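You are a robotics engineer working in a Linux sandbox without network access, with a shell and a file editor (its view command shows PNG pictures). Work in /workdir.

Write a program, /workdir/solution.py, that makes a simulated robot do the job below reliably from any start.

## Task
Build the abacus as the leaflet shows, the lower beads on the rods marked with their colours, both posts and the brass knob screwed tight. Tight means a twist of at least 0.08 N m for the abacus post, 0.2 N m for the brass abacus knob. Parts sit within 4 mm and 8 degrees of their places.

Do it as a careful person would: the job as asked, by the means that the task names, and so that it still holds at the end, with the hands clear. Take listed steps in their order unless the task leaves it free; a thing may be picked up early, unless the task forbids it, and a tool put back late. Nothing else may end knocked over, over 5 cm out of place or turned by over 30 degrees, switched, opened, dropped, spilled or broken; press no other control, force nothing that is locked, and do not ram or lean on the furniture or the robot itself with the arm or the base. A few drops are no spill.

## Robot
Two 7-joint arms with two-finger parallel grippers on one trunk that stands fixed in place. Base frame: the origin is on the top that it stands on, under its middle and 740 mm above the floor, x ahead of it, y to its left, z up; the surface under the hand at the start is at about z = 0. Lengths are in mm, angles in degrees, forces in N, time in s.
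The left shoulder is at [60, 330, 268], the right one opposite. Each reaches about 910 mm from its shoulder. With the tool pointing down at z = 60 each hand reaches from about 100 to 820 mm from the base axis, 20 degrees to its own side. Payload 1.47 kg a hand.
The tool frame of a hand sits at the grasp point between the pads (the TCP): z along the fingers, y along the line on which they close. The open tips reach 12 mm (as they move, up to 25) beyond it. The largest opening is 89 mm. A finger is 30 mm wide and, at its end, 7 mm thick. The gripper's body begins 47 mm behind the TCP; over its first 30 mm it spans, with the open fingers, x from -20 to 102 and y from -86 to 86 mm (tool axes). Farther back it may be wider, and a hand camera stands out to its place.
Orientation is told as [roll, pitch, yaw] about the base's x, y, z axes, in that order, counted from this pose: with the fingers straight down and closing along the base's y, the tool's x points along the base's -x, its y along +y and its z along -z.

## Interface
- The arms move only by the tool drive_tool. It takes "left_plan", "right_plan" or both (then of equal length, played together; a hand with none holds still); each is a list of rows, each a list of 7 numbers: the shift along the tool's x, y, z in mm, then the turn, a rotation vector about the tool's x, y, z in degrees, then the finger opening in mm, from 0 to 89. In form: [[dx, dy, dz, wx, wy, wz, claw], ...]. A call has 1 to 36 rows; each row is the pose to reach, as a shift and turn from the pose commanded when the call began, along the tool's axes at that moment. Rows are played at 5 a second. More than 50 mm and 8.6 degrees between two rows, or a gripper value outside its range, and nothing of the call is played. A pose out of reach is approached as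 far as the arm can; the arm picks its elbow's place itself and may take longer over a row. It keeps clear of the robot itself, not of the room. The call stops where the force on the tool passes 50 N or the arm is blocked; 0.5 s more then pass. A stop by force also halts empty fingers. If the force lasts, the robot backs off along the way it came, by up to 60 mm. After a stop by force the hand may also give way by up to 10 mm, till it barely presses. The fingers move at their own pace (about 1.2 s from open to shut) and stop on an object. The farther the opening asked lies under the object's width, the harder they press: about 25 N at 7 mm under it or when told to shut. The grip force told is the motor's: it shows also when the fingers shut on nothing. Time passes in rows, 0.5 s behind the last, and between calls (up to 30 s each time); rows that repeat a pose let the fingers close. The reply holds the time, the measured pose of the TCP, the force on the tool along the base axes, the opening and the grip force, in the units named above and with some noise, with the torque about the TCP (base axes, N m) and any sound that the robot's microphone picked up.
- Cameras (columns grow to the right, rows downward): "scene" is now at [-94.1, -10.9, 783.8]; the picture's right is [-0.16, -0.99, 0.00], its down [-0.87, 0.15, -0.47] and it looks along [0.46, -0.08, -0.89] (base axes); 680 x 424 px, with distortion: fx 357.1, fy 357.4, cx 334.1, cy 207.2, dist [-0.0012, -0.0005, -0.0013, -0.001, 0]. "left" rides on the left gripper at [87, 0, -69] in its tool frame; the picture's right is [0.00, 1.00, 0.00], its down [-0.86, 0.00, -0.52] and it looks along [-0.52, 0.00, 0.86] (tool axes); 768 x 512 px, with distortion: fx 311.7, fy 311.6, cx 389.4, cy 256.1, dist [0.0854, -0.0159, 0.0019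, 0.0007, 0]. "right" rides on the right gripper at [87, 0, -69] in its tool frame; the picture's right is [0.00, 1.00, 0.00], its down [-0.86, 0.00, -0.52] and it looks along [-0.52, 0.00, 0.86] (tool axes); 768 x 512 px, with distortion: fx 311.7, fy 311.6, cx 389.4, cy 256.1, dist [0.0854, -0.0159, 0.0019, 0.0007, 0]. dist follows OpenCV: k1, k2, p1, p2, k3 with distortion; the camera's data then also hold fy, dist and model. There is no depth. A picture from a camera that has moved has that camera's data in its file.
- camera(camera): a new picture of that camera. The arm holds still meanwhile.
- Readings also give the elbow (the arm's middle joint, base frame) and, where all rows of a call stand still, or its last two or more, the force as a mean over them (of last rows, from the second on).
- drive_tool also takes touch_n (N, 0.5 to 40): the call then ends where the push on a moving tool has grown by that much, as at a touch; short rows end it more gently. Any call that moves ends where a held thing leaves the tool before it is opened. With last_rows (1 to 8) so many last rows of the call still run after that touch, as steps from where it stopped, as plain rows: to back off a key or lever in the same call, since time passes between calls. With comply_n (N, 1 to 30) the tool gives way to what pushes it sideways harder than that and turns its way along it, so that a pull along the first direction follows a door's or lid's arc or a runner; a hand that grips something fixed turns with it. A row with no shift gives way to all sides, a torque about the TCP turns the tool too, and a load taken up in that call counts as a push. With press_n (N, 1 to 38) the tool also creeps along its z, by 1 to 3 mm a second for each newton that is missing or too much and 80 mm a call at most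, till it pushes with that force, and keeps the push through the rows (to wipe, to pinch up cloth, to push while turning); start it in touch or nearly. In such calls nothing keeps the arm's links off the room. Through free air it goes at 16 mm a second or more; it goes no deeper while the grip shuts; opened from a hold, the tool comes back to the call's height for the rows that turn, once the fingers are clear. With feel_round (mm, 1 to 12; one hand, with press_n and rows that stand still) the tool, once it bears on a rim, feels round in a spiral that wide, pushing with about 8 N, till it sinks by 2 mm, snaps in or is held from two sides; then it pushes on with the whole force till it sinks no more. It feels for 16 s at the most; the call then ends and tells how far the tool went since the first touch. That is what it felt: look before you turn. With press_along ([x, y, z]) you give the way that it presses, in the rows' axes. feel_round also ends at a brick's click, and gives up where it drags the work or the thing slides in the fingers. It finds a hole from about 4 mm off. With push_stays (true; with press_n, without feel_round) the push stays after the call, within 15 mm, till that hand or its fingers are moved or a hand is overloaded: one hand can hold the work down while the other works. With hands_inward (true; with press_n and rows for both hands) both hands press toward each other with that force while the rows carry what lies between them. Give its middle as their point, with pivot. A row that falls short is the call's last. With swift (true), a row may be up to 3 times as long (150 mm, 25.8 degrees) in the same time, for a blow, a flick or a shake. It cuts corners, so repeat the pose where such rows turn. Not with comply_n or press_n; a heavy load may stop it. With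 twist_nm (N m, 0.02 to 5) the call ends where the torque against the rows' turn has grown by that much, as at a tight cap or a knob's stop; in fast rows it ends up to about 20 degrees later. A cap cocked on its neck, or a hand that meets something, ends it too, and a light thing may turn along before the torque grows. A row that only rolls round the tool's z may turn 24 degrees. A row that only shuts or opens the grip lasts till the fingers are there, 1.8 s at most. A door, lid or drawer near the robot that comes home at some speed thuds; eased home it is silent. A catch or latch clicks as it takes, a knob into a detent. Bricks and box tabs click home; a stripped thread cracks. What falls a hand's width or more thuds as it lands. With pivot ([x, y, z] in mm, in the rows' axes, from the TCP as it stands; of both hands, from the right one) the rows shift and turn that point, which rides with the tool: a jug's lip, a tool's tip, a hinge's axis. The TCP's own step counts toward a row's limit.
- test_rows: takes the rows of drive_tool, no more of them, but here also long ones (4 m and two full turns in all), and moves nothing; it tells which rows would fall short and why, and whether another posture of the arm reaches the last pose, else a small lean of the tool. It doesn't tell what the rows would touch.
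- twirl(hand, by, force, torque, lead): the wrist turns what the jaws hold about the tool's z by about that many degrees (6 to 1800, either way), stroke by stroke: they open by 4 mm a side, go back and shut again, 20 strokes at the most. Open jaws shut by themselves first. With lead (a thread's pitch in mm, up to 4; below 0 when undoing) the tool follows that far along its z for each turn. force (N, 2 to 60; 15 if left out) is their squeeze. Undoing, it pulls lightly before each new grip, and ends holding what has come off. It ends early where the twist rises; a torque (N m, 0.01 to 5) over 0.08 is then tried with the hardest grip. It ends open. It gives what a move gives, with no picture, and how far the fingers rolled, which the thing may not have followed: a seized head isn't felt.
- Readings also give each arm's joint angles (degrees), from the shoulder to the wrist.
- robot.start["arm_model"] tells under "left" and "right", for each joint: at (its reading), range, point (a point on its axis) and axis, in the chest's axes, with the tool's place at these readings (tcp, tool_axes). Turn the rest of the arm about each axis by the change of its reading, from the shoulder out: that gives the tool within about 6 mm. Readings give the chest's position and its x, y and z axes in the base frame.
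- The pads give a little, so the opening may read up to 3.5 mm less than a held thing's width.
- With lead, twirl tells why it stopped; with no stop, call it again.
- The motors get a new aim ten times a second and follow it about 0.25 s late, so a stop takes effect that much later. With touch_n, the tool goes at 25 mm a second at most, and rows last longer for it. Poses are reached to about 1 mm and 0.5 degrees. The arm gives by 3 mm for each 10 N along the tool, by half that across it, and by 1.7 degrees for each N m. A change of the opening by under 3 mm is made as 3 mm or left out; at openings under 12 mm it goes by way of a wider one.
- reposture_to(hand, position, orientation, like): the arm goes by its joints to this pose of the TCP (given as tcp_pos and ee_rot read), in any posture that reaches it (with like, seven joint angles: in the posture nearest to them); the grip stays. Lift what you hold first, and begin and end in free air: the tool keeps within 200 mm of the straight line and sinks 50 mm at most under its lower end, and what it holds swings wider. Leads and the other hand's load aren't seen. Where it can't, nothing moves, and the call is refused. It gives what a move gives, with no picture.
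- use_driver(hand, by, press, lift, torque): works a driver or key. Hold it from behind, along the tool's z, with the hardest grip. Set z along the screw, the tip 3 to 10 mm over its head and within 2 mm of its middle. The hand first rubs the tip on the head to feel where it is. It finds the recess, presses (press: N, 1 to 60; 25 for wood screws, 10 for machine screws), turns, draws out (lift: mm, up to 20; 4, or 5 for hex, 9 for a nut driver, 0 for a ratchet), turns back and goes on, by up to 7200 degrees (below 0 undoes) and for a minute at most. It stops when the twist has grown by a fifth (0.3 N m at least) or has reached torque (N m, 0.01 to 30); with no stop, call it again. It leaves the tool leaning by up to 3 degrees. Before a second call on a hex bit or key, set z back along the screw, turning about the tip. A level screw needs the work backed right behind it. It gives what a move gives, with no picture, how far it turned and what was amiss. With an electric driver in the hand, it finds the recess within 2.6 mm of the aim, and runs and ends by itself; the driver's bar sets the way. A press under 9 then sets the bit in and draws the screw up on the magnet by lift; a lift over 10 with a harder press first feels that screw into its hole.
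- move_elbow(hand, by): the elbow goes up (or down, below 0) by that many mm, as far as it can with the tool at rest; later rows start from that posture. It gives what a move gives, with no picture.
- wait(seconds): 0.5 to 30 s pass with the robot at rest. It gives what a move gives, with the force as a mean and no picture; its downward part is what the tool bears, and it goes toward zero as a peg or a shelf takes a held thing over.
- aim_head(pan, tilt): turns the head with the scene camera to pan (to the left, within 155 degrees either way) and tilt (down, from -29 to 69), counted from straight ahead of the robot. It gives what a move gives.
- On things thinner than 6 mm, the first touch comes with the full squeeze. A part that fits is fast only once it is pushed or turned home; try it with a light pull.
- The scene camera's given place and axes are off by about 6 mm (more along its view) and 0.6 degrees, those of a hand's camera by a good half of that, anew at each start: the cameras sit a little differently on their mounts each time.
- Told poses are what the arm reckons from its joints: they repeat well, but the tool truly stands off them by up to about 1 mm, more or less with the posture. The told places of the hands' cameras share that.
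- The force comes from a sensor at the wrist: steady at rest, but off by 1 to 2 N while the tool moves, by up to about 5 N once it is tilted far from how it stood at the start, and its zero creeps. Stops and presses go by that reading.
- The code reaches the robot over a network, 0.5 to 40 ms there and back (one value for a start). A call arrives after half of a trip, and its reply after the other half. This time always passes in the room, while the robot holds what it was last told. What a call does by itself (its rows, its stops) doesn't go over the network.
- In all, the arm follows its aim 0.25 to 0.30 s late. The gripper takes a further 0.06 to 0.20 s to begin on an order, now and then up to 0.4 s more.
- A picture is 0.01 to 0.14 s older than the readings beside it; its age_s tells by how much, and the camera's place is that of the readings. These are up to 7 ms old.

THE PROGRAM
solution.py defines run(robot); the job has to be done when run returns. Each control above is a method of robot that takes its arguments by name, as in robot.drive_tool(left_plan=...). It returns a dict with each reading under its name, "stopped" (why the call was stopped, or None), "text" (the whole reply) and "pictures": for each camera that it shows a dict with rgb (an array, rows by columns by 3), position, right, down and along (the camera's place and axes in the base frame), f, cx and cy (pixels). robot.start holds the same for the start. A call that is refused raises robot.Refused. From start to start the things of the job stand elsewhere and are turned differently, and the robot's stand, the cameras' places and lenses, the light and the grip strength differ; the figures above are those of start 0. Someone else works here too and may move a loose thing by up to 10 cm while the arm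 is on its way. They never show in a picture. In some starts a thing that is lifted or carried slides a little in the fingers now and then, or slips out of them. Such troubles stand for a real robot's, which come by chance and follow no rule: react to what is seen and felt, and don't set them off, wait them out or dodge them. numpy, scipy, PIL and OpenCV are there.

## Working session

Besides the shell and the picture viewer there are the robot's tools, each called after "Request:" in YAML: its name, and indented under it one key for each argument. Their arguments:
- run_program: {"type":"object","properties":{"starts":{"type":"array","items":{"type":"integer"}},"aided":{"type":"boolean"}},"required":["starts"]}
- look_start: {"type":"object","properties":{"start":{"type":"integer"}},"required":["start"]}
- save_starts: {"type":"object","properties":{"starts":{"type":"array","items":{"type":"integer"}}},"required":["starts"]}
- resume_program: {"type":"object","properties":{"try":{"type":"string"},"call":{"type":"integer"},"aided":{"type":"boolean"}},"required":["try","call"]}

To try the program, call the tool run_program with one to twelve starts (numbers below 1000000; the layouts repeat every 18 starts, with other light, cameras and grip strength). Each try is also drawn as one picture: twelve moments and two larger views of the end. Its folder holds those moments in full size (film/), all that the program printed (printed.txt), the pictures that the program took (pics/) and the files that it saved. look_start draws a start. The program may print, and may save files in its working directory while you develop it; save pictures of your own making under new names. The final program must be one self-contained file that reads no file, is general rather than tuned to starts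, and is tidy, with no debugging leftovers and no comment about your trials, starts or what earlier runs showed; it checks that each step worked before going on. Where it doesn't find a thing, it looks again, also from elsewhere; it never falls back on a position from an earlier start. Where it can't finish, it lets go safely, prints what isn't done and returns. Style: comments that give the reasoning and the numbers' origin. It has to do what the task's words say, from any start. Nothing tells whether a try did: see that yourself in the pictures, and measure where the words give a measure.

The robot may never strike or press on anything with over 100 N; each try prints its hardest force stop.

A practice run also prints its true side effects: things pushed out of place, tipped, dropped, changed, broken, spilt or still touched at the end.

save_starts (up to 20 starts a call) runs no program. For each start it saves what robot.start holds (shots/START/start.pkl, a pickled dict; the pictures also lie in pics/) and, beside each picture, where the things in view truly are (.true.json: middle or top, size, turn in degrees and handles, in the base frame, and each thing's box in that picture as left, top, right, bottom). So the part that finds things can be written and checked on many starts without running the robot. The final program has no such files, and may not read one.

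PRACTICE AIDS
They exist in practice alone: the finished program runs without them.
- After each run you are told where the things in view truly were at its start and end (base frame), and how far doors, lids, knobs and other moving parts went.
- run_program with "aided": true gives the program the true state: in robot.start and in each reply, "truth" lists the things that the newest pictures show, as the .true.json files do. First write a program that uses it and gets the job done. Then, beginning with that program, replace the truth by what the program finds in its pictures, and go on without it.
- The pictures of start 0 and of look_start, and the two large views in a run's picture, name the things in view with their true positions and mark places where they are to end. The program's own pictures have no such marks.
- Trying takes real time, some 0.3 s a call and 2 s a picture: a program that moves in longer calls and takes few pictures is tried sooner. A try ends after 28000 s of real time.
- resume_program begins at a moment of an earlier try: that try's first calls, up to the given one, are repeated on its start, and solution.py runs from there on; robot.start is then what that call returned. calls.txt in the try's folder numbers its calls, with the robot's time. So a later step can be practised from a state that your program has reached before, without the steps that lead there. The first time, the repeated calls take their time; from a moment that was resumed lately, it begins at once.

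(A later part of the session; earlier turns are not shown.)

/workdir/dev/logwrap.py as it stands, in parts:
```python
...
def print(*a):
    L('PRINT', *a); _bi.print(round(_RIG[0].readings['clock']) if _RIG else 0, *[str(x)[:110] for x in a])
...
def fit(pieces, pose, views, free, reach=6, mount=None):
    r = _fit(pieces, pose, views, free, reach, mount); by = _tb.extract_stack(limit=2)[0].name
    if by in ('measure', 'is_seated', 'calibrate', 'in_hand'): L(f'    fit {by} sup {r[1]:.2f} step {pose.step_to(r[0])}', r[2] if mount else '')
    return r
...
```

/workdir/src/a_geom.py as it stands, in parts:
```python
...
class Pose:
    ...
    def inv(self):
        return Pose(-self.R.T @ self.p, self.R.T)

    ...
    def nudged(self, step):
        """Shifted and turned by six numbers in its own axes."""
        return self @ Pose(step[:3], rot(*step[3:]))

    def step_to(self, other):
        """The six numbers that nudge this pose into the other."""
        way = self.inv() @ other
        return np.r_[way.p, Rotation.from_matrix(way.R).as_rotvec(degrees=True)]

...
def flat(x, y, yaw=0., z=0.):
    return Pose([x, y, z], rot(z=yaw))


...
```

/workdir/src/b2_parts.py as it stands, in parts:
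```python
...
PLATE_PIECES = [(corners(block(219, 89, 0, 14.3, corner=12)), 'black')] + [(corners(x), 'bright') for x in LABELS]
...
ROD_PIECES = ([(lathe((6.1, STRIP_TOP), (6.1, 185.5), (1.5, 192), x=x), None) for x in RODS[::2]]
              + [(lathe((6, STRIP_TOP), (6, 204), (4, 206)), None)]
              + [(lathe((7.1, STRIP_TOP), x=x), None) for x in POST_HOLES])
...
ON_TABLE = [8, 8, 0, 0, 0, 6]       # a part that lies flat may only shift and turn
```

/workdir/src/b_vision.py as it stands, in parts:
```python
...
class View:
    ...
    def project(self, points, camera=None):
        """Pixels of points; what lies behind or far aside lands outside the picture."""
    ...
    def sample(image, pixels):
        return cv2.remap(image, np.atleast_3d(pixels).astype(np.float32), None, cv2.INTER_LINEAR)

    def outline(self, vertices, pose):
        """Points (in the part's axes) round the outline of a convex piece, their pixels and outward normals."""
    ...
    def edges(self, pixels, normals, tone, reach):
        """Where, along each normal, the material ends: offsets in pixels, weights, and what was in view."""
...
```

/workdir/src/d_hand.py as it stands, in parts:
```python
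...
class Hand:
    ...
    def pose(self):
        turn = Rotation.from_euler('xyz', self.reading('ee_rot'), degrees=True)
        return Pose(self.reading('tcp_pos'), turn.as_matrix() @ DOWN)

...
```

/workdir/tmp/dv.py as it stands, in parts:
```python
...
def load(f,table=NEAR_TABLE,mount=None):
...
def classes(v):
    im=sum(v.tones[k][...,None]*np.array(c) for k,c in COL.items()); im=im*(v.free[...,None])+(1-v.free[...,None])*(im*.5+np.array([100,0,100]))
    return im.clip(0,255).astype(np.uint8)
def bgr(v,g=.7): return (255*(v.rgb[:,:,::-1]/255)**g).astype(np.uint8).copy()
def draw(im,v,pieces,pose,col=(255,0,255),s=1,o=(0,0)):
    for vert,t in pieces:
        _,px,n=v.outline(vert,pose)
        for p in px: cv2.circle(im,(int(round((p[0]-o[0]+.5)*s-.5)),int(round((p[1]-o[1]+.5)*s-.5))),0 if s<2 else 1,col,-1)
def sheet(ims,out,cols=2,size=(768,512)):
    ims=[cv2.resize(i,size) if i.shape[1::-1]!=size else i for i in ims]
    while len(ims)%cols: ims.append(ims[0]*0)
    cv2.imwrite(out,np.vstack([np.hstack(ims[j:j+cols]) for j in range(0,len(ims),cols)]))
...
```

```bash
cd /workdir; cut -c1-200 runs/011_start11/log.txt | head -60
```

```text
    3.4   repost  l [318.1, 330.0, 547.2] [-0.1, 0.1, -179.9] g88.7 F[0.0, 0.3, 0.0] q[0, -25, 0, 85, 0, 120, 0]   
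    6.9   repost  r [317.6, -329.9, 547.5] [0.2, 0.2, -179.9] g88.7 F[0.2, 0.1, 0.0] q[0, -25, 0, 85, 0, 120, 0]   
    8.2   aim_he  r [317.7, -329.9, 547.4] [0.2, 0.2, -179.8] g88.7 F[0.2, 0.1, 0.0] q[0, -25, 0, 85, 0, 120, 0]   
    9.2   PIC 1 scene head_views
   10.8   aim_he  r [317.7, -329.9, 547.4] [0.2, 0.2, -179.8] g88.7 F[0.2, 0.2, 0.1] q[0, -25, 0, 85, 0, 120, 0]   
   11.8   PIC 2 scene head_views
   11.8 find_room: True [380.2 -70.7   0. ][ 0.   0.  -0.3] [603.1 -35.5   0. ][ 0.   0.  -0.8] (0.2s)
   11.8 fit_base: 0.24 (0.0s)
   11.8 fit_base: 0.98 (0.0s)
   11.8 find_base: True [414.7 -80.7   0. ][  0.    0.  -91.2] (0.1s)
   14.6   repost  r [326.5, -329.5, 1082.2] [-179.9, 65.1, 0.3] g88.7 F[0.9, 1.3, 1.7] q[-1, -10, 1, 34, 1, 40, 0]   
   18.1   repost  l [414.1, -80.9, 290.1] [0.2, -0.2, -4.2] g88.7 F[-0.1, 0.3, 0.1] q[47, 13, 3, 91, -1, 76, -134]   
   19.1   PIC 3 left calibrate
   21.7   repost  l [414.6, -80.8, 290.2] [0.2, -0.2, 86.1] g88.7 F[0.0, 0.1, -0.2] q[51, 13, -2, 90, 0, 77, -45]   
   22.8   PIC 4 left calibrate
   25.4   repost  l [414.6, -80.5, 289.7] [-0.1, -0.2, 175.9] g88.7 F[0.2, 0.2, -0.1] q[52, 13, -3, 91, 1, 77, 44]   
   26.4   PIC 5 left calibrate
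   29.0   repost  l [415.0, -80.5, 290.2] [-0.1, -0.1, -94.1] g88.7 F[-0.2, 0.0, -0.3] q[49, 13, 0, 91, 0, 76, 135]   
   30.0   PIC 6 left calibrate
   30.0 fit_base: 0.72 (0.0s)
   30.0 find_base: True [410.4 -74.3   0. ][  0.   0. -90.] (0.0s)
   30.0     fit calibrate sup 0.72 step [ 5.8 -0.2  0.   0.   0.  -0.1] [ 0.8  2.5  3.7 -0.3 -0.1 -0. ]
   30.0     fit calibrate sup 0.80 step [-0.  -0.   0.   0.   0.   0.1] [-0.9  0.8  0.2  0.1  0.1  0. ]
   30.0     fit calibrate sup 0.80 step [-0. -0.  0.  0.  0.  0.] [-0.  0.  0.  0.  0. -0.]
   33.7   repost  l [317.4, 330.5, 547.0] [0.0, -0.1, 180.0] g88.7 F[0.1, 0.1, -0.1] q[0, -25, 0, 85, 0, 120, 0]   
   36.0   repost  r [316.8, -330.4, 546.8] [-0.2, 0.0, -179.9] g88.7 F[-0.2, 0.1, 0.0] q[-1, -25, 1, 85, 0, 120, -1]   
   37.5   aim_he  r [317.4, -330.1, 547.2] [-0.1, 0.0, -179.9] g88.7 F[0.1, 0.1, 0.2] q[-1, -25, 1, 85, 0, 120, -1]   
   38.5   PIC 7 scene head_views
   40.1   aim_he  r [317.4, -330.1, 547.2] [-0.1, 0.0, -179.9] g88.7 F[0.0, 0.2, 0.2] q[-1, -25, 1, 85, 0, 120, -1]   
   41.1   PIC 8 scene head_views
   41.1 fit_base: 0.96 (0.0s)
   41.1 find_base: True [414.7 -80.9   0. ][  0.    0.  -91.2] (0.0s)
   43.5   repost  r [327.2, -329.2, 1081.8] [179.8, 65.3, -0.3] g88.7 F[1.3, 1.5, 1.4] q[-4, -10, 2, 34, 2, 41, -1]   
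   46.9   repost  l [414.2, -81.1, 289.5] [0.1, 0.1, -4.2] g88.7 F[0.0, 0.4, -0.2] q[47, 13, 3, 91, -1, 76, -135]   
   47.9   PIC 9 left calibrate
   50.5   repost  l [414.8, -80.5, 290.5] [0.2, 0.1, 86.0] g88.7 F[0.0, 0.0, 0.0] q[52, 13, -3, 91, 1, 76, -45]   
   51.5   PIC 10 left calibrate
   54.1   repost  l [414.4, -80.3, 290.0] [0.2, 0.0, 175.6] g88.7 F[0.1, 0.6, -0.2] q[48, 12, 1, 91, 0, 76, 45]   
   55.1   PIC 11 left calibrate
   57.7   repost  l [414.6, -80.7, 290.1] [0.2, -0.1, -94.2] g88.7 F[0.0, 0.2, 0.0] q[50, 12, 0, 91, 0, 76, 135]   
   58.7   PIC 12 left calibrate
   58.7 fit_base: 0.72 (0.0s)
   58.7 find_base: True [410.2 -74.2   0. ][  0.   0. -90.] (0.0s)
   58.7     fit calibrate sup 0.71 step [ 5.9 -0.   0.   0.   0.  -0. ] [ 0.6  2.3  3.6 -0.4 -0.  -0. ]
   58.7     fit calibrate sup 0.79 step [-0.  -0.1  0.   0.   0.   0.1] [-0.6  0.8  0.2  0.1  0.1  0. ]
   58.7     fit calibrate sup 0.79 step [0. 0. 0. 0. 0. 0.] [-0.  0. -0.  0.  0. -0.]
   62.4   repost  l [317.0, 330.8, 547.5] [0.1, 0.1, 179.8] g88.7 F[0.2, 0.2, -0.2] q[1, -25, 0, 85, 0, 120, 0]   
   64.7   repost  r [316.9, -329.9, 547.0] [0.0, -0.1, 179.9] g88.7 F[0.4, 0.1, 0.8] q[0, -25, 0, 85, 0, 120, 0]   
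   66.2   aim_he  r [317.7, -329.4, 547.1] [0.0, 0.1, 179.9] g88.7 F[0.1, 0.1, 0.5] q[0, -25, 0, 85, 0, 120, 0]   
   67.2   PIC 13 scene head_views
   68.8   aim_he  r [317.7, -329.4, 547.1] [0.0, 0.1, 179.9] g88.7 F[0.1, 0.1, 0.4] q[0, -25, 0, 85, 0, 120, 0]   
   69.8   PIC 14 scene head_views
   69.8 fit_base: 0.96 (0.0s)
   69.8 find_base: True [414.9 -80.7   0. ][  0.    0.  -91.2] (0.0s)
   72.2   repost  r [326.2, -329.7, 1081.6] [179.8, 65.2, -0.2] g88.7 F[1.4, 1.4, 2.1] q[-3, -10, 2, 35, 2, 40, -1]   
   75.6   repost  l [414.9, -81.0, 289.7] [0.2, 0.0, -4.4] g88.7 F[-0.1, 0.1, 0.1] q[47, 13, 3, 91, -1, 77, -135]   
   76.6   PIC 15 left calibrate
   79.2   repost  l [414.8, -81.0, 290.9] [-0.1, 0.0, 85.8] g88.7 F[-0.4, -0.1, 0.1] q[52, 13, -3, 91, 0, 76, -45]   
   80.2   PIC 16 left calibrate
   82.8   repost  l [414.3, -80.5, 289.3] [-0.1, -0.1, 175.8] g88.7 F[-0.3, 0.3, -0.5] q[49, 13, 0, 91, 0, 76, 45]   
```

```bash
cd /workdir; cat > tmp/t10.py <<'E'
exec(open('/workdir/tmp/dv.py').read())
V=[load(f'runs/011_start11/p{k:03d}.pkl') for k in (3,4,5,6)]; base=flat(410.4,-74.3,-90)
for pieces, reach in ((PLATE_PIECES, 10), (PLATE_PIECES + ROD_PIECES, 5), (PLATE_PIECES + ROD_PIECES, 3)):
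    base, support, step = fit(pieces, base, V, [5, 5, 0, 0, 0, 3], reach, [4, 4, 8, .5, .5, .3])
    for v in V: v.pose=v.pose.nudged(step)
ims=[]
for v in V:
    print(fit(PLATE_PIECES, base, [v], np.zeros(6), 2)[1]); im=bgr(v); draw(im,v,PLATE_PIECES+ROD_PIECES,base); ims.append(im)
ims[2]=classes(V[0]); sheet(ims,'tmp/a.png',2,(640,427))
E
python3 tmp/t10.py
```

```text
0.947396400392565
0.8322155695296399
0.36552350842544495
0.7241145675285505
```

View /workdir/tmp/a.png

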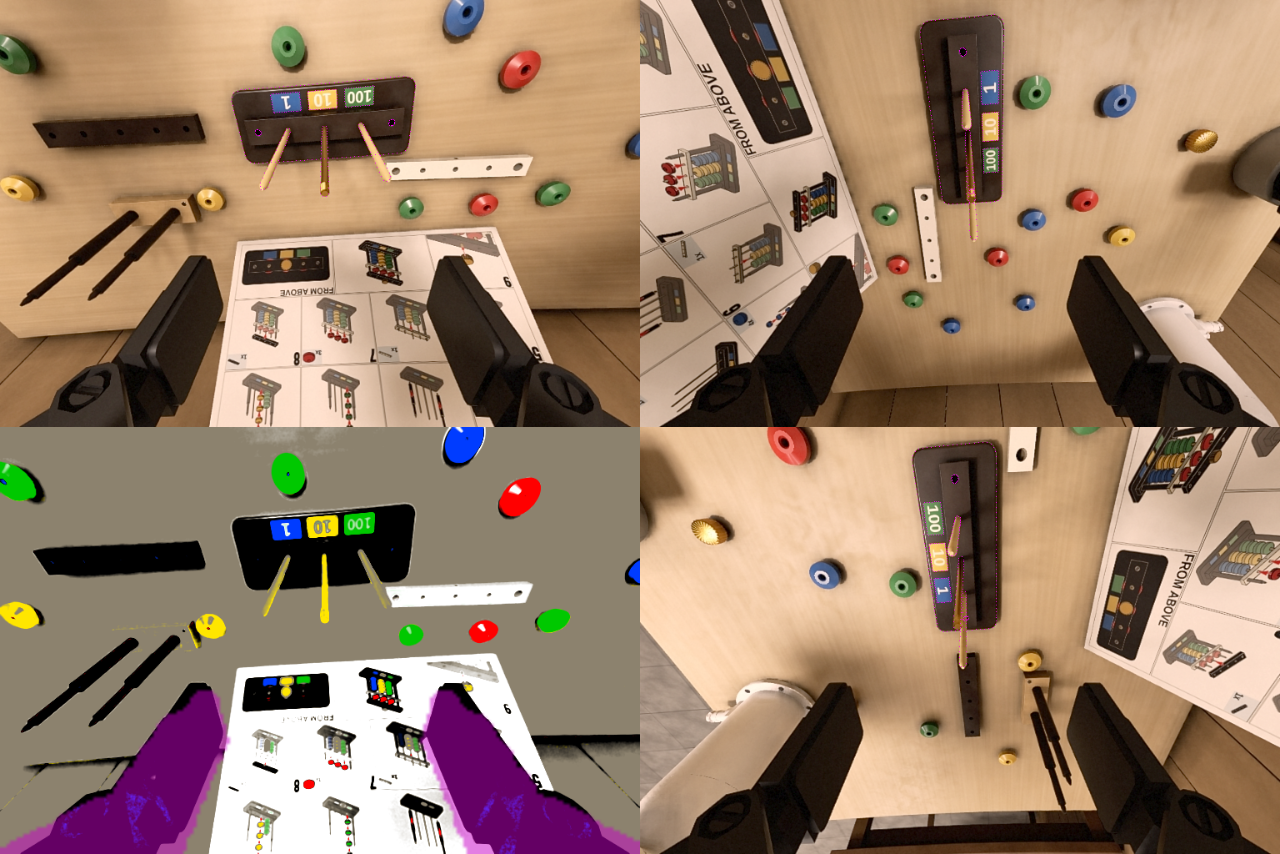

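```bash
cd /workdir; cat >> tmp/t10.py <<'E'
v=V[2]; im=bgr(v); draw(im,v,PLATE_PIECES,base)
sheet([im[:300,150:600],classes(v)[:300,150:600],(255*v.tones['black'][:300,150:600,None].repeat(3,2)).astype(np.uint8)],'tmp/a.png',3,(450,300))
for p in ((0,-38,14),(60,30,14),(100,0,14),(0,70,0),(0,-70,0)): print(p,v.sample(v.soft,v.project(base([p]))[None])[0,0])
E
python3 tmp/t10.py
```

```text
0.947396400392565
0.8322155695296399
0.36552350842544495
0.7241145675285505
(0, -38, 14) [66.36 39.78 20.6 ]
(60, 30, 14) [66.53 51.94 44.12]
(100, 0, 14) [64.78 50.18 43.14]
(0, 70, 0) [219.2  164.39 112.11]
(0, -70, 0) [164.31 125.51  94.53]
```

View /workdir/tmp/a.png

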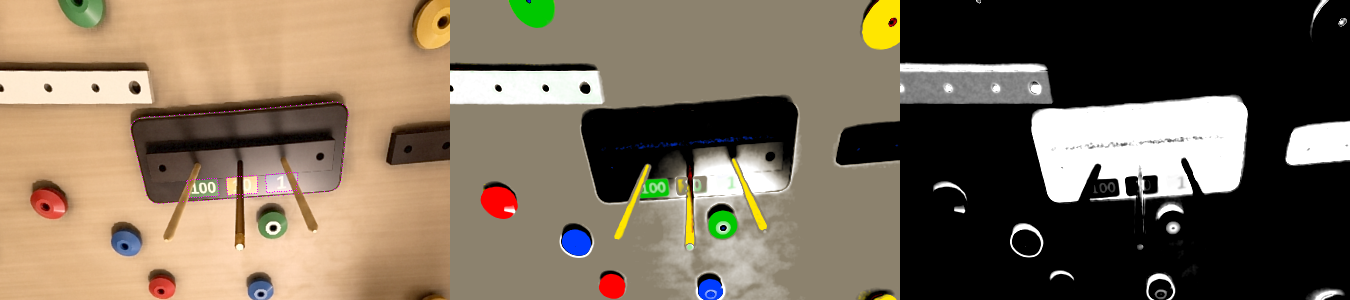

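```bash
cd /workdir; cat > tmp/t10.py <<'E'
exec(open('/workdir/tmp/dv.py').read())
V=[load(f'runs/011_start11/p{k:03d}.pkl') for k in (3,4,5,6)]; base=flat(410.4,-74.3,-90)
for pieces, reach in ((PLATE_PIECES, 10), (PLATE_PIECES + ROD_PIECES, 5), (PLATE_PIECES + ROD_PIECES, 3)):
    base, support, step = fit(pieces, base, V, [5, 5, 0, 0, 0, 3], reach, [4, 4, 8, .5, .5, .3])
    for v in V: v.pose=v.pose.nudged(step)
for v in V:
    pts,px,n=v.outline(PLATE_PIECES[0][0],base); o,w,s=v.edges(px,n,'black',4)
    print('cam',base.inv()(v.pose.p).round(),[(name,int(m.sum()),round(float(np.median(o[m])),2),round(float(w[m].mean()),2),round(float(np.median(pts[m,2])))) for name,m in (('front',pts[:,1]<-43),('back',pts[:,1]>43),('-x',pts[:,0]<-108),('+x',pts[:,0]>108))], [round(fit([p],base,[v],np.zeros(6),2)[1],2) for p in PLATE_PIECES+ROD_PIECES],base.step_to(fit(PLATE_PIECES+ROD_PIECES,base,[v],ON_TABLE,2.5)[0]))
v=V[2]; x0,y0=270,85; im=cv2.resize(bgr(v)[y0:y0+130,x0:x0+240],None,fx=5,fy=5,interpolation=cv2.INTER_CUBIC); draw(im,v,PLATE_PIECES,base,s=5,o=(x0,y0)); cv2.imwrite('tmp/a.png',im)
E
python3 tmp/t10.py
```

```text
cam [ -5. -78. 357.] [('front', 41, -0.56, 1.0, 0), ('back', 36, 2.41, 0.88, 14), ('-x', 16, -0.01, 1.0, 14), ('+x', 15, -0.12, 1.0, 14)] [np.float64(0.89), np.float64(1.0), np.float64(1.0), np.float64(1.0), np.float64(1.0), np.float64(0.98), np.float64(0.98), np.float64(1.0), np.float64(1.0)] [-0.04  0.07  0.    0.    0.    0.  ]
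cam [ 83.  -1. 357.] [('front', 41, 0.1, 1.0, 14), ('back', 40, 3.5, 0.08, 14), ('-x', 12, -0.08, 0.83, 14), ('+x', 17, 0.21, 1.0, 14)] [np.float64(0.66), np.float64(1.0), np.float64(1.0), np.float64(1.0), np.float64(0.7), np.float64(1.0), np.float64(0.91), np.float64(0.57), np.float64(1.0)] [ 0.1   0.01  0.    0.    0.   -0.05]
cam [  7.  87. 357.] [('front', 35, -0.01, 0.86, 14), ('back', 42, -3.5, 0.03, 0), ('-x', 14, -0.16, 1.0, 14), ('+x', 15, 0.17, 1.0, 14)] [np.float64(0.54), np.float64(0.55), np.float64(0.06), 0.0, np.float64(0.92), np.float64(0.97), np.float64(1.0), np.float64(1.0), np.float64(1.0)] [ 0.04 -0.02  0.    0.    0.   -0.07]
cam [-82.  11. 357.] [('front', 40, 0.41, 1.0, 14), ('back', 41, 3.5, 0.05, 14), ('-x', 17, 0.29, 1.0, 14), ('+x', 12, -0.11, 0.8, 14)] [np.float64(0.63), np.float64(0.93), np.float64(0.6), np.float64(0.92), np.float64(1.0), np.float64(0.88), np.float64(0.79), np.float64(1.0), np.float64(0.42)] [-0.03 -0.07  0.    0.    0.    0.01]
```

View /workdir/tmp/a.png

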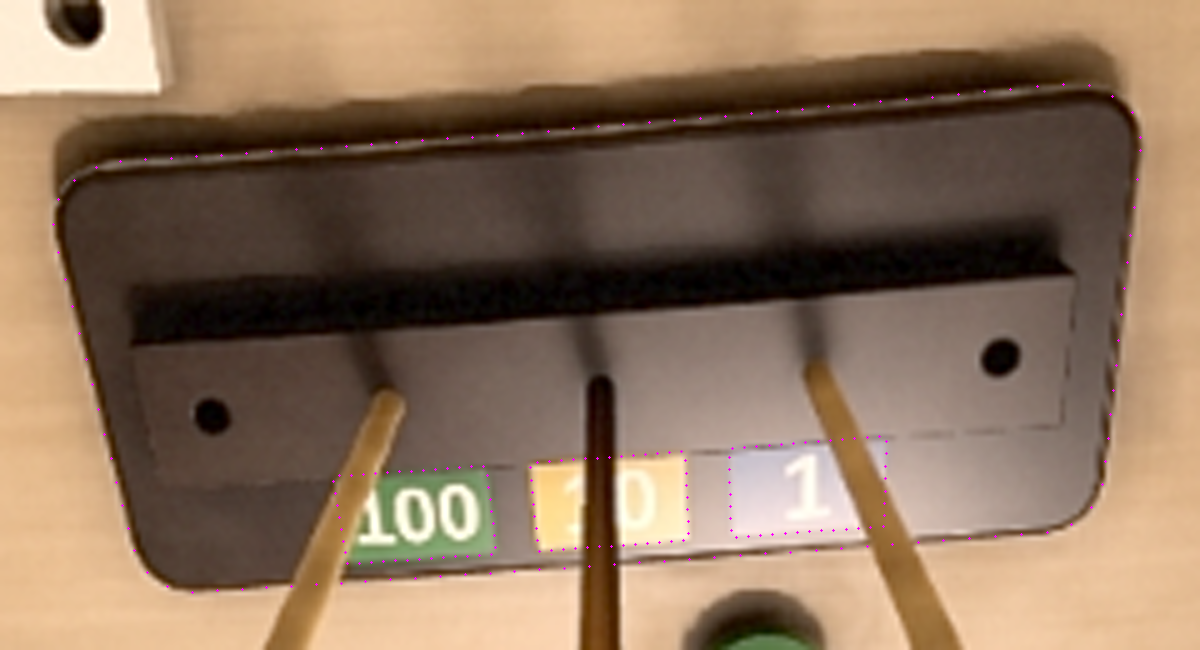

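```bash
cd /workdir; cat mk.sh; wc -l src/*; cat src/a_geom.py src/b_vision.py
```

```text
#!/bin/bash
# mk.sh dev | final
cd /workdir
cat src/a_geom.py src/b_vision.py src/b2_parts.py src/c_arm.py > solution.py; echo >> solution.py; echo >> solution.py
cat src/c2_bench.py src/d_hand.py src/e_job.py >> solution.py
[ "$1" = dev ] && cat dev/logwrap.py $2 >> solution.py
python3 -c "import ast;ast.parse(open('solution.py').read())"; wc -l solution.py
  146 src/a_geom.py
   84 src/b2_parts.py
  170 src/b_vision.py
  182 src/c2_bench.py
  118 src/c_arm.py
  206 src/d_hand.py
  399 src/e_job.py
 1305 total
"""Builds the toy abacus: two posts, twelve lower beads, the beam, three red beads, the rail, the knob.

Every part is found in a survey, measured from close by, gripped, measured again in the fingers
against the base, lowered with a touch guard and looked at once it is in place.  Units: mm, degrees, N.
"""
import contextlib
import copy
import functools
import itertools
from collections import namedtuple

import cv2
import numpy as np
from scipy.spatial.transform import Rotation

# ---------------------------------------------------------------------------------- geometry

DOWN = np.diag([-1., 1., -1.])      # the tool's axes at orientation [0, 0, 0]
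UP = np.array([0., 0., 1.])


def rot(x=0., y=0., z=0.):
    return Rotation.from_rotvec([x, y, z], degrees=True).as_matrix()


def orthonormal(m):
    u, _, v = np.linalg.svd(np.array(m, float))
    return u @ v


def norm(v):
    return np.linalg.norm(v, axis=-1)


def ramp(x, lo, hi):
    """0 at lo, 1 at hi, linear between."""
    return np.clip((x - lo) / (hi - lo), 0, 1)


class Pose:
    """A place p and axes R (columns).  pose @ pose composes, pose(points) transforms."""

    def __init__(self, p=(0, 0, 0), R=np.eye(3)):
        self.p, self.R = np.array(p, float), R

    def __matmul__(self, other):
        return Pose(self(other.p), self.R @ other.R)

    def __call__(self, points):
        return np.asarray(points, float) @ self.R.T + self.p

    def inv(self):
        return Pose(-self.R.T @ self.p, self.R.T)

    def moved(self, shift):
        return Pose(self.p + shift, self.R)

    def nudged(self, step):
        """Shifted and turned by six numbers in its own axes."""
        return self @ Pose(step[:3], rot(*step[3:]))

    def step_to(self, other):
        """The six numbers that nudge this pose into the other."""
        way = self.inv() @ other
        return np.r_[way.p, Rotation.from_matrix(way.R).as_rotvec(degrees=True)]

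    def near(self, other, distance, angle):
        step = self.step_to(other)
        return norm(step[:3]) < distance and norm(step[3:]) < angle

    def carry(self, balls):
        """Transforms balls, given as rows of x, y, z and radius."""
        return np.c_[self(balls[:, :3]), balls[:, 3]]

    @property
    def yaw(self):
        return np.degrees(np.arctan2(self.R[1, 0], self.R[0, 0]))


def flat(x, y, yaw=0., z=0.):
    return Pose([x, y, z], rot(z=yaw))


def block(length, width, z0, z1, x=0., y=0., corner=0.):
    """An upright prism over a rectangle with round corners: pose, half sizes, corner radius."""
    return Pose([x, y, (z0 + z1) / 2]), np.array([length, width, z1 - z0]) / 2, corner


def drum(diameter, z0, z1, x=0., y=0.):
    return block(diameter, diameter, z0, z1, x, y, diameter / 2)


def corners(prism):
    pose, half, r = prism
    a = np.radians(np.arange(7.5, 360, 15))
    way = np.stack([np.cos(a), np.sin(a)], 1)
    xy = np.sign(way) * (half[:2] - r) + r * way
    return pose(np.vstack([np.c_[xy, np.full(len(a), z)] for z in (-half[2], half[2])]))


def balls_round(prisms):
    """A row of balls along each prism's longest side that about encloses it."""
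    rows = []
    for pose, half, corner in prisms:
        long = half.argmax()
        radius = half[:2].max() + 1.5 if corner else norm(np.delete(half, long)) + 1
        end = max(half[long] - radius / 2, 0) if half[long] > radius else 0
        centres = np.outer(np.linspace(-end, end, int(2 * end / max(radius, 10)) + 1), np.eye(3)[long])
        rows.append(pose.carry(np.c_[centres, np.full(len(centres), radius)]))
    return np.vstack(rows)


def rim_distance(xy, half, r):
    """Signed distance to a rectangle with round corners."""
    d = np.abs(xy) - half + np.asarray(r)[..., None]
    return norm(np.maximum(d, 0)) + np.minimum(d.max(-1), 0) - r


class Solids:
    """Prisms to keep clear of, each with the margin that it asks for."""

    def __init__(self, items=()):
        self.items = list(items)

    def add(self, pose, prisms, margin):
        self.items += [(pose @ own, half, r, margin) for own, half, r in prisms]
        return self

    def distance(self, points):
        """Distance of each point to the nearest prism, less its margin."""
        points = np.asarray(points, np.float32)
        best = np.full(points.shape[:-1], 1e3, np.float32)
        for pose, half, r, margin in self.items:
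            local = np.abs((points - pose.p.astype(np.float32)) @ pose.R.astype(np.float32))
            near = (local < half + margin + 120).all(-1)     # no ball of the robot is this large
            if near.any():
                local = local[near]
                d = np.stack([rim_distance(local[:, :2], half[:2], r), local[:, 2] - half[2]], -1)
                d = norm(np.maximum(d, 0)) + np.minimum(d.max(-1), 0) - margin
                best[near] = np.minimum(best[near], d)
        return best

    def hide(self, eye, point):
        """Whether the line of sight from the eye to the point meets a prism."""
        return self.distance(np.linspace(point, eye, int(norm(eye - point) / 4) + 2)).min() < 0

# ------------------------------------------------------------------------------------ vision

# The hand's camera in the tool's axes (columns: the picture's right, down and along).
MOUNT = Pose([87, 0, -69], np.array([[0, -.855, -.5186], [1, 0, 0], [0, -.5186, .855]]))
# Every layout of the stand leaves at least this much of the table before the robot.
NEAR_TABLE = flat(330, 0), np.array([330., 400.])


class View:
    """A picture with its lens and place, and maps of how much each pixel looks like each material."""

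    def __init__(self, picture, table, robot, pose=None, error=12.):
        """robot: balls that hide the room.  error: how far the camera may stand off its told place."""
        self.focal = np.array([picture['f'], picture.get('fy', picture['f'])])
        self.middle = np.array([picture['cx'], picture['cy']])
        self.dist = np.array(picture.get('dist', np.zeros(5)), float)
        self.pose = pose or Pose(picture['position'], orthonormal([picture[k] for k in ('right', 'down', 'along')]).T)
        self.error = error
        self.soft = cv2.GaussianBlur(picture['rgb'].astype(np.float32), (0, 0), .7)
        height, width = self.soft.shape[:2]
        self.grid = np.stack(np.meshgrid(np.arange(1.5, width, 4), np.arange(1.5, height, 4)), -1)
        self.free = self.uncovered(robot)
        self.tones = self.grade(self.table_colour(*table))

    def uncovered(self, balls):
        """A map that is 0 where one of the balls (x, y, z, radius) is in the way, else 1."""
        centres, radii = (balls[:, :3] - self.pose.p).astype(np.float32), balls[:, 3].astype(np.float32)
        along = self.rays(self.grid).astype(np.float32) @ centres.T
        covered = ((along > 0) & ((centres ** 2).sum(1) - along ** 2 < radii ** 2)).any(-1)
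        return cv2.resize(1 - covered.astype(np.float32), self.soft.shape[1::-1])

    def without(self, balls):
        view = copy.copy(self)
        view.free = self.free * self.uncovered(balls)
        return view

    def table_colour(self, pose, half):
        rays = self.rays(self.grid)
        ground = self.pose.p + rays * (self.pose.p[2] / np.maximum(-rays[..., 2:], 1e-3))
        wood = self.sample(self.soft, self.grid)
        on_table = (np.abs(pose.inv()(ground)[..., :2]) < half).all(-1) & (self.sample(self.free, self.grid) > .9)
        warm = (wood[..., 0] > 1.25 * wood[..., 2]) & (wood.sum(-1) > 120)
        if (on_table & warm).sum() > 200:
            warm &= on_table
        return np.median(wood[warm], 0) if warm.any() else np.float32([160, 130, 85])

    def grade(self, wood):
        """The light's colour and the exposure drop out when a pixel is compared with the table."""
        red, green, blue = cv2.split(np.log((self.soft + 8) / (wood + 8)))
        light = (red + green) / 2
        u = red - green
        v = blue - green - .16 * light      # the table's shadows are yellower by this slope
        tones = {'red': ramp(u, .35, .7),
                 'green': ramp(u, -.2, -.45) * ramp(v, .45, .25),
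                 'blue': ramp(v, .45, .75) * ramp(u, -.15, -.35)}
        plain = 1 - np.maximum(np.maximum(tones['red'], tones['green']), tones['blue'])
        tones['yellow'] = ramp(v, -.1, -.28) * ramp(light, -1.6, -1.1) * plain
        tones['white'] = ramp(v, .08, .2) * ramp(light, -.55, -.25) * plain
        tones['dark'] = ramp(v - light, .8, 1.3) * plain
        tones['bright'] = 1 - tones['dark']
        tones['dim'] = ramp(light, -.3, -1.)
        tones['black'] = np.maximum(tones['dark'], ramp(v, .14, .26) * plain)   # gloss turns it grey
        tones['table'] = np.clip(plain - tones['yellow'] - tones['white'] - tones['dark'], 0, 1)
        tones['top'] = tones['table'] * ramp(light, -.9, -.2)       # the panelling is darker wood
        return tones

    def rays(self, pixels):
        lens = np.array([[self.focal[0], 0, self.middle[0]], [0, self.focal[1], self.middle[1]], [0, 0, 1]])
        xy = cv2.undistortPoints(pixels.reshape(-1, 1, 2), lens, self.dist).reshape(pixels.shape)
        rays = np.concatenate([xy, np.ones_like(xy[..., :1])], -1) @ self.pose.R.T
        return rays / norm(rays)[..., None]

    def project(self, points, camera=None):
        """Pixels of points; what lies behind or far aside lands outside the picture."""
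        q = (camera or self.pose).inv()(points)
        depth = np.maximum(q[..., 2], 1)
        x, y = q[..., 0] / depth, q[..., 1] / depth
        r = np.minimum(x * x + y * y, 3.5)
        k1, k2, p1, p2, k3 = self.dist
        gain = 1 + r * (k1 + r * (k2 + r * k3))
        return np.stack([x * gain + 2 * p1 * x * y + p2 * (r + 2 * x * x),
                         y * gain + 2 * p2 * x * y + p1 * (r + 2 * y * y)], -1).clip(-9, 9) * self.focal + self.middle

    @staticmethod
    def sample(image, pixels):
        return cv2.remap(image, np.atleast_3d(pixels).astype(np.float32), None, cv2.INTER_LINEAR)

    def outline(self, vertices, pose):
        """Points (in the part's axes) round the outline of a convex piece, their pixels and outward normals."""
        q = (self.pose.inv() @ pose)(vertices)
        if q[:, 2].min() < 15:
            return np.zeros((0, 3)), np.zeros((0, 2)), np.zeros((0, 2))
        plane = q[:, :2] / q[:, 2:] * self.focal
        hull = cv2.convexHull(plane.astype(np.float32), returnPoints=False)[:, 0]
        after = np.roll(hull, -1)
        side = plane[after] - plane[hull]
        ends = np.cumsum(norm(side))
        at = np.arange(1, ends[-1], np.clip(ends[-1] / 40, 1.5, 5))
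        k = np.searchsorted(ends, at)
        share = 1 - (ends[k] - at) / norm(side)[k]
        points = vertices[hull[k]] + share[:, None] * (vertices[after[k]] - vertices[hull[k]])
        return points, self.project(pose(points)), side[k][:, ::-1] * [1, -1] / norm(side)[k, None]

    def edges(self, pixels, normals, tone, reach):
        """Where, along each normal, the material ends: offsets in pixels, weights, and what was in view."""
        steps = np.arange(-reach - 2, reach + 2.1, .5)
        at = pixels[:, None] + steps[:, None] * normals[:, None]
        # The colour's slope places an edge without bias; the tone, if given, says which edge is meant.
        colour = self.sample(self.soft, at)
        score = norm(colour[:, 5:-3] - colour[:, 3:-5]) * (1 - .4 * (steps[4:-4] / reach) ** 2)
        gate = np.ones_like(score)
        if tone:
            material = self.sample(self.tones[tone], at)
            gate = ramp(material[:, :-8] - material[:, 8:], .1, .55)
        score *= gate
        each, k = np.arange(len(score)), score[:, 1:-1].argmax(1) + 1
        a, b, c = (score[each, k + j] for j in (-1, 0, 1))
        peak = (b >= a) & (b >= c) & (b > 3)
        offsets = steps[4 + k] + .25 * peak * (c - a) / np.maximum(2 * b - a - c, 1e-6)
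        seen = self.sample(self.free, pixels[:, None])[:, 0] > .99
        return offsets, peak * seen * gate[each, k] * np.minimum(b / 10, 1), seen


def fit(pieces, pose, views, free, reach=6, mount=None):
    """Lays a part's outlines on the edges in the views.

    pieces: (vertices, tone) of convex pieces.  free: how far the pose may be off, along and about
    its own axes (0: fixed).  mount: the same for the camera, where that is to be calibrated too.
    Returns the pose, the share of the visible outline that found its edge, and the camera's correction.
    """
    spread = np.r_[free, np.zeros(6) if mount is None else mount]
    active = np.flatnonzero(spread)
    told = [view.pose for view in views]
    x, support = np.zeros(12), 0.
    for radius in (reach, max(reach / 2, 2.5), 2.5, 2):
        marks, visible, total = [], 0, 0
        for view, camera in zip(views, told):
            view.pose = camera.nudged(x[6:])
            found = []
            for vertices, tone in pieces:
                points, pixels, normals = view.outline(vertices, pose.nudged(x[:6]))
                total += len(points)
                if len(points):
                    offsets, weights, seen = view.edges(pixels, normals, tone, radius)
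                    visible += seen.sum()
                    found.append(np.c_[points, normals, (pixels * normals).sum(1) + offsets, weights][weights > 0])
            view.pose = camera
            marks.append(np.vstack(found + [np.zeros((0, 7))]))
        weights = np.concatenate([m[:, 6] for m in marks])
        if len(weights) < 8:
            return pose, 0., np.zeros(6)

        def misses(x):
            part = pose.nudged(x[:6])
            return np.concatenate([(view.project(part(m[:, :3]), camera.nudged(x[6:])) * m[:, 3:5]).sum(1) - m[:, 5]
                                   for view, camera, m in zip(views, told, marks)])

        miss = misses(x)
        if len(active):
            J = np.stack([(misses(x + .02 * np.eye(12)[k]) - miss) / .02 for k in active], 1)
            step = np.zeros(len(active))
            for scale in (radius, radius / 2, radius / 4, radius / 4):      # stray edges fade out step by step
                w = weights / (1 + ((miss + J @ step) / scale) ** 2) ** 2
                step = -np.linalg.solve(J.T * w @ J + np.diag(spread[active] ** -2),
                                        J.T * w @ miss + x[active] / spread[active] ** 2)
            x[active] += step
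            miss = miss + J @ step
        support = weights[np.abs(miss) < 1.2].sum() / max(visible, total / 2)
    return pose.nudged(x[:6]), support, x[6:]
```

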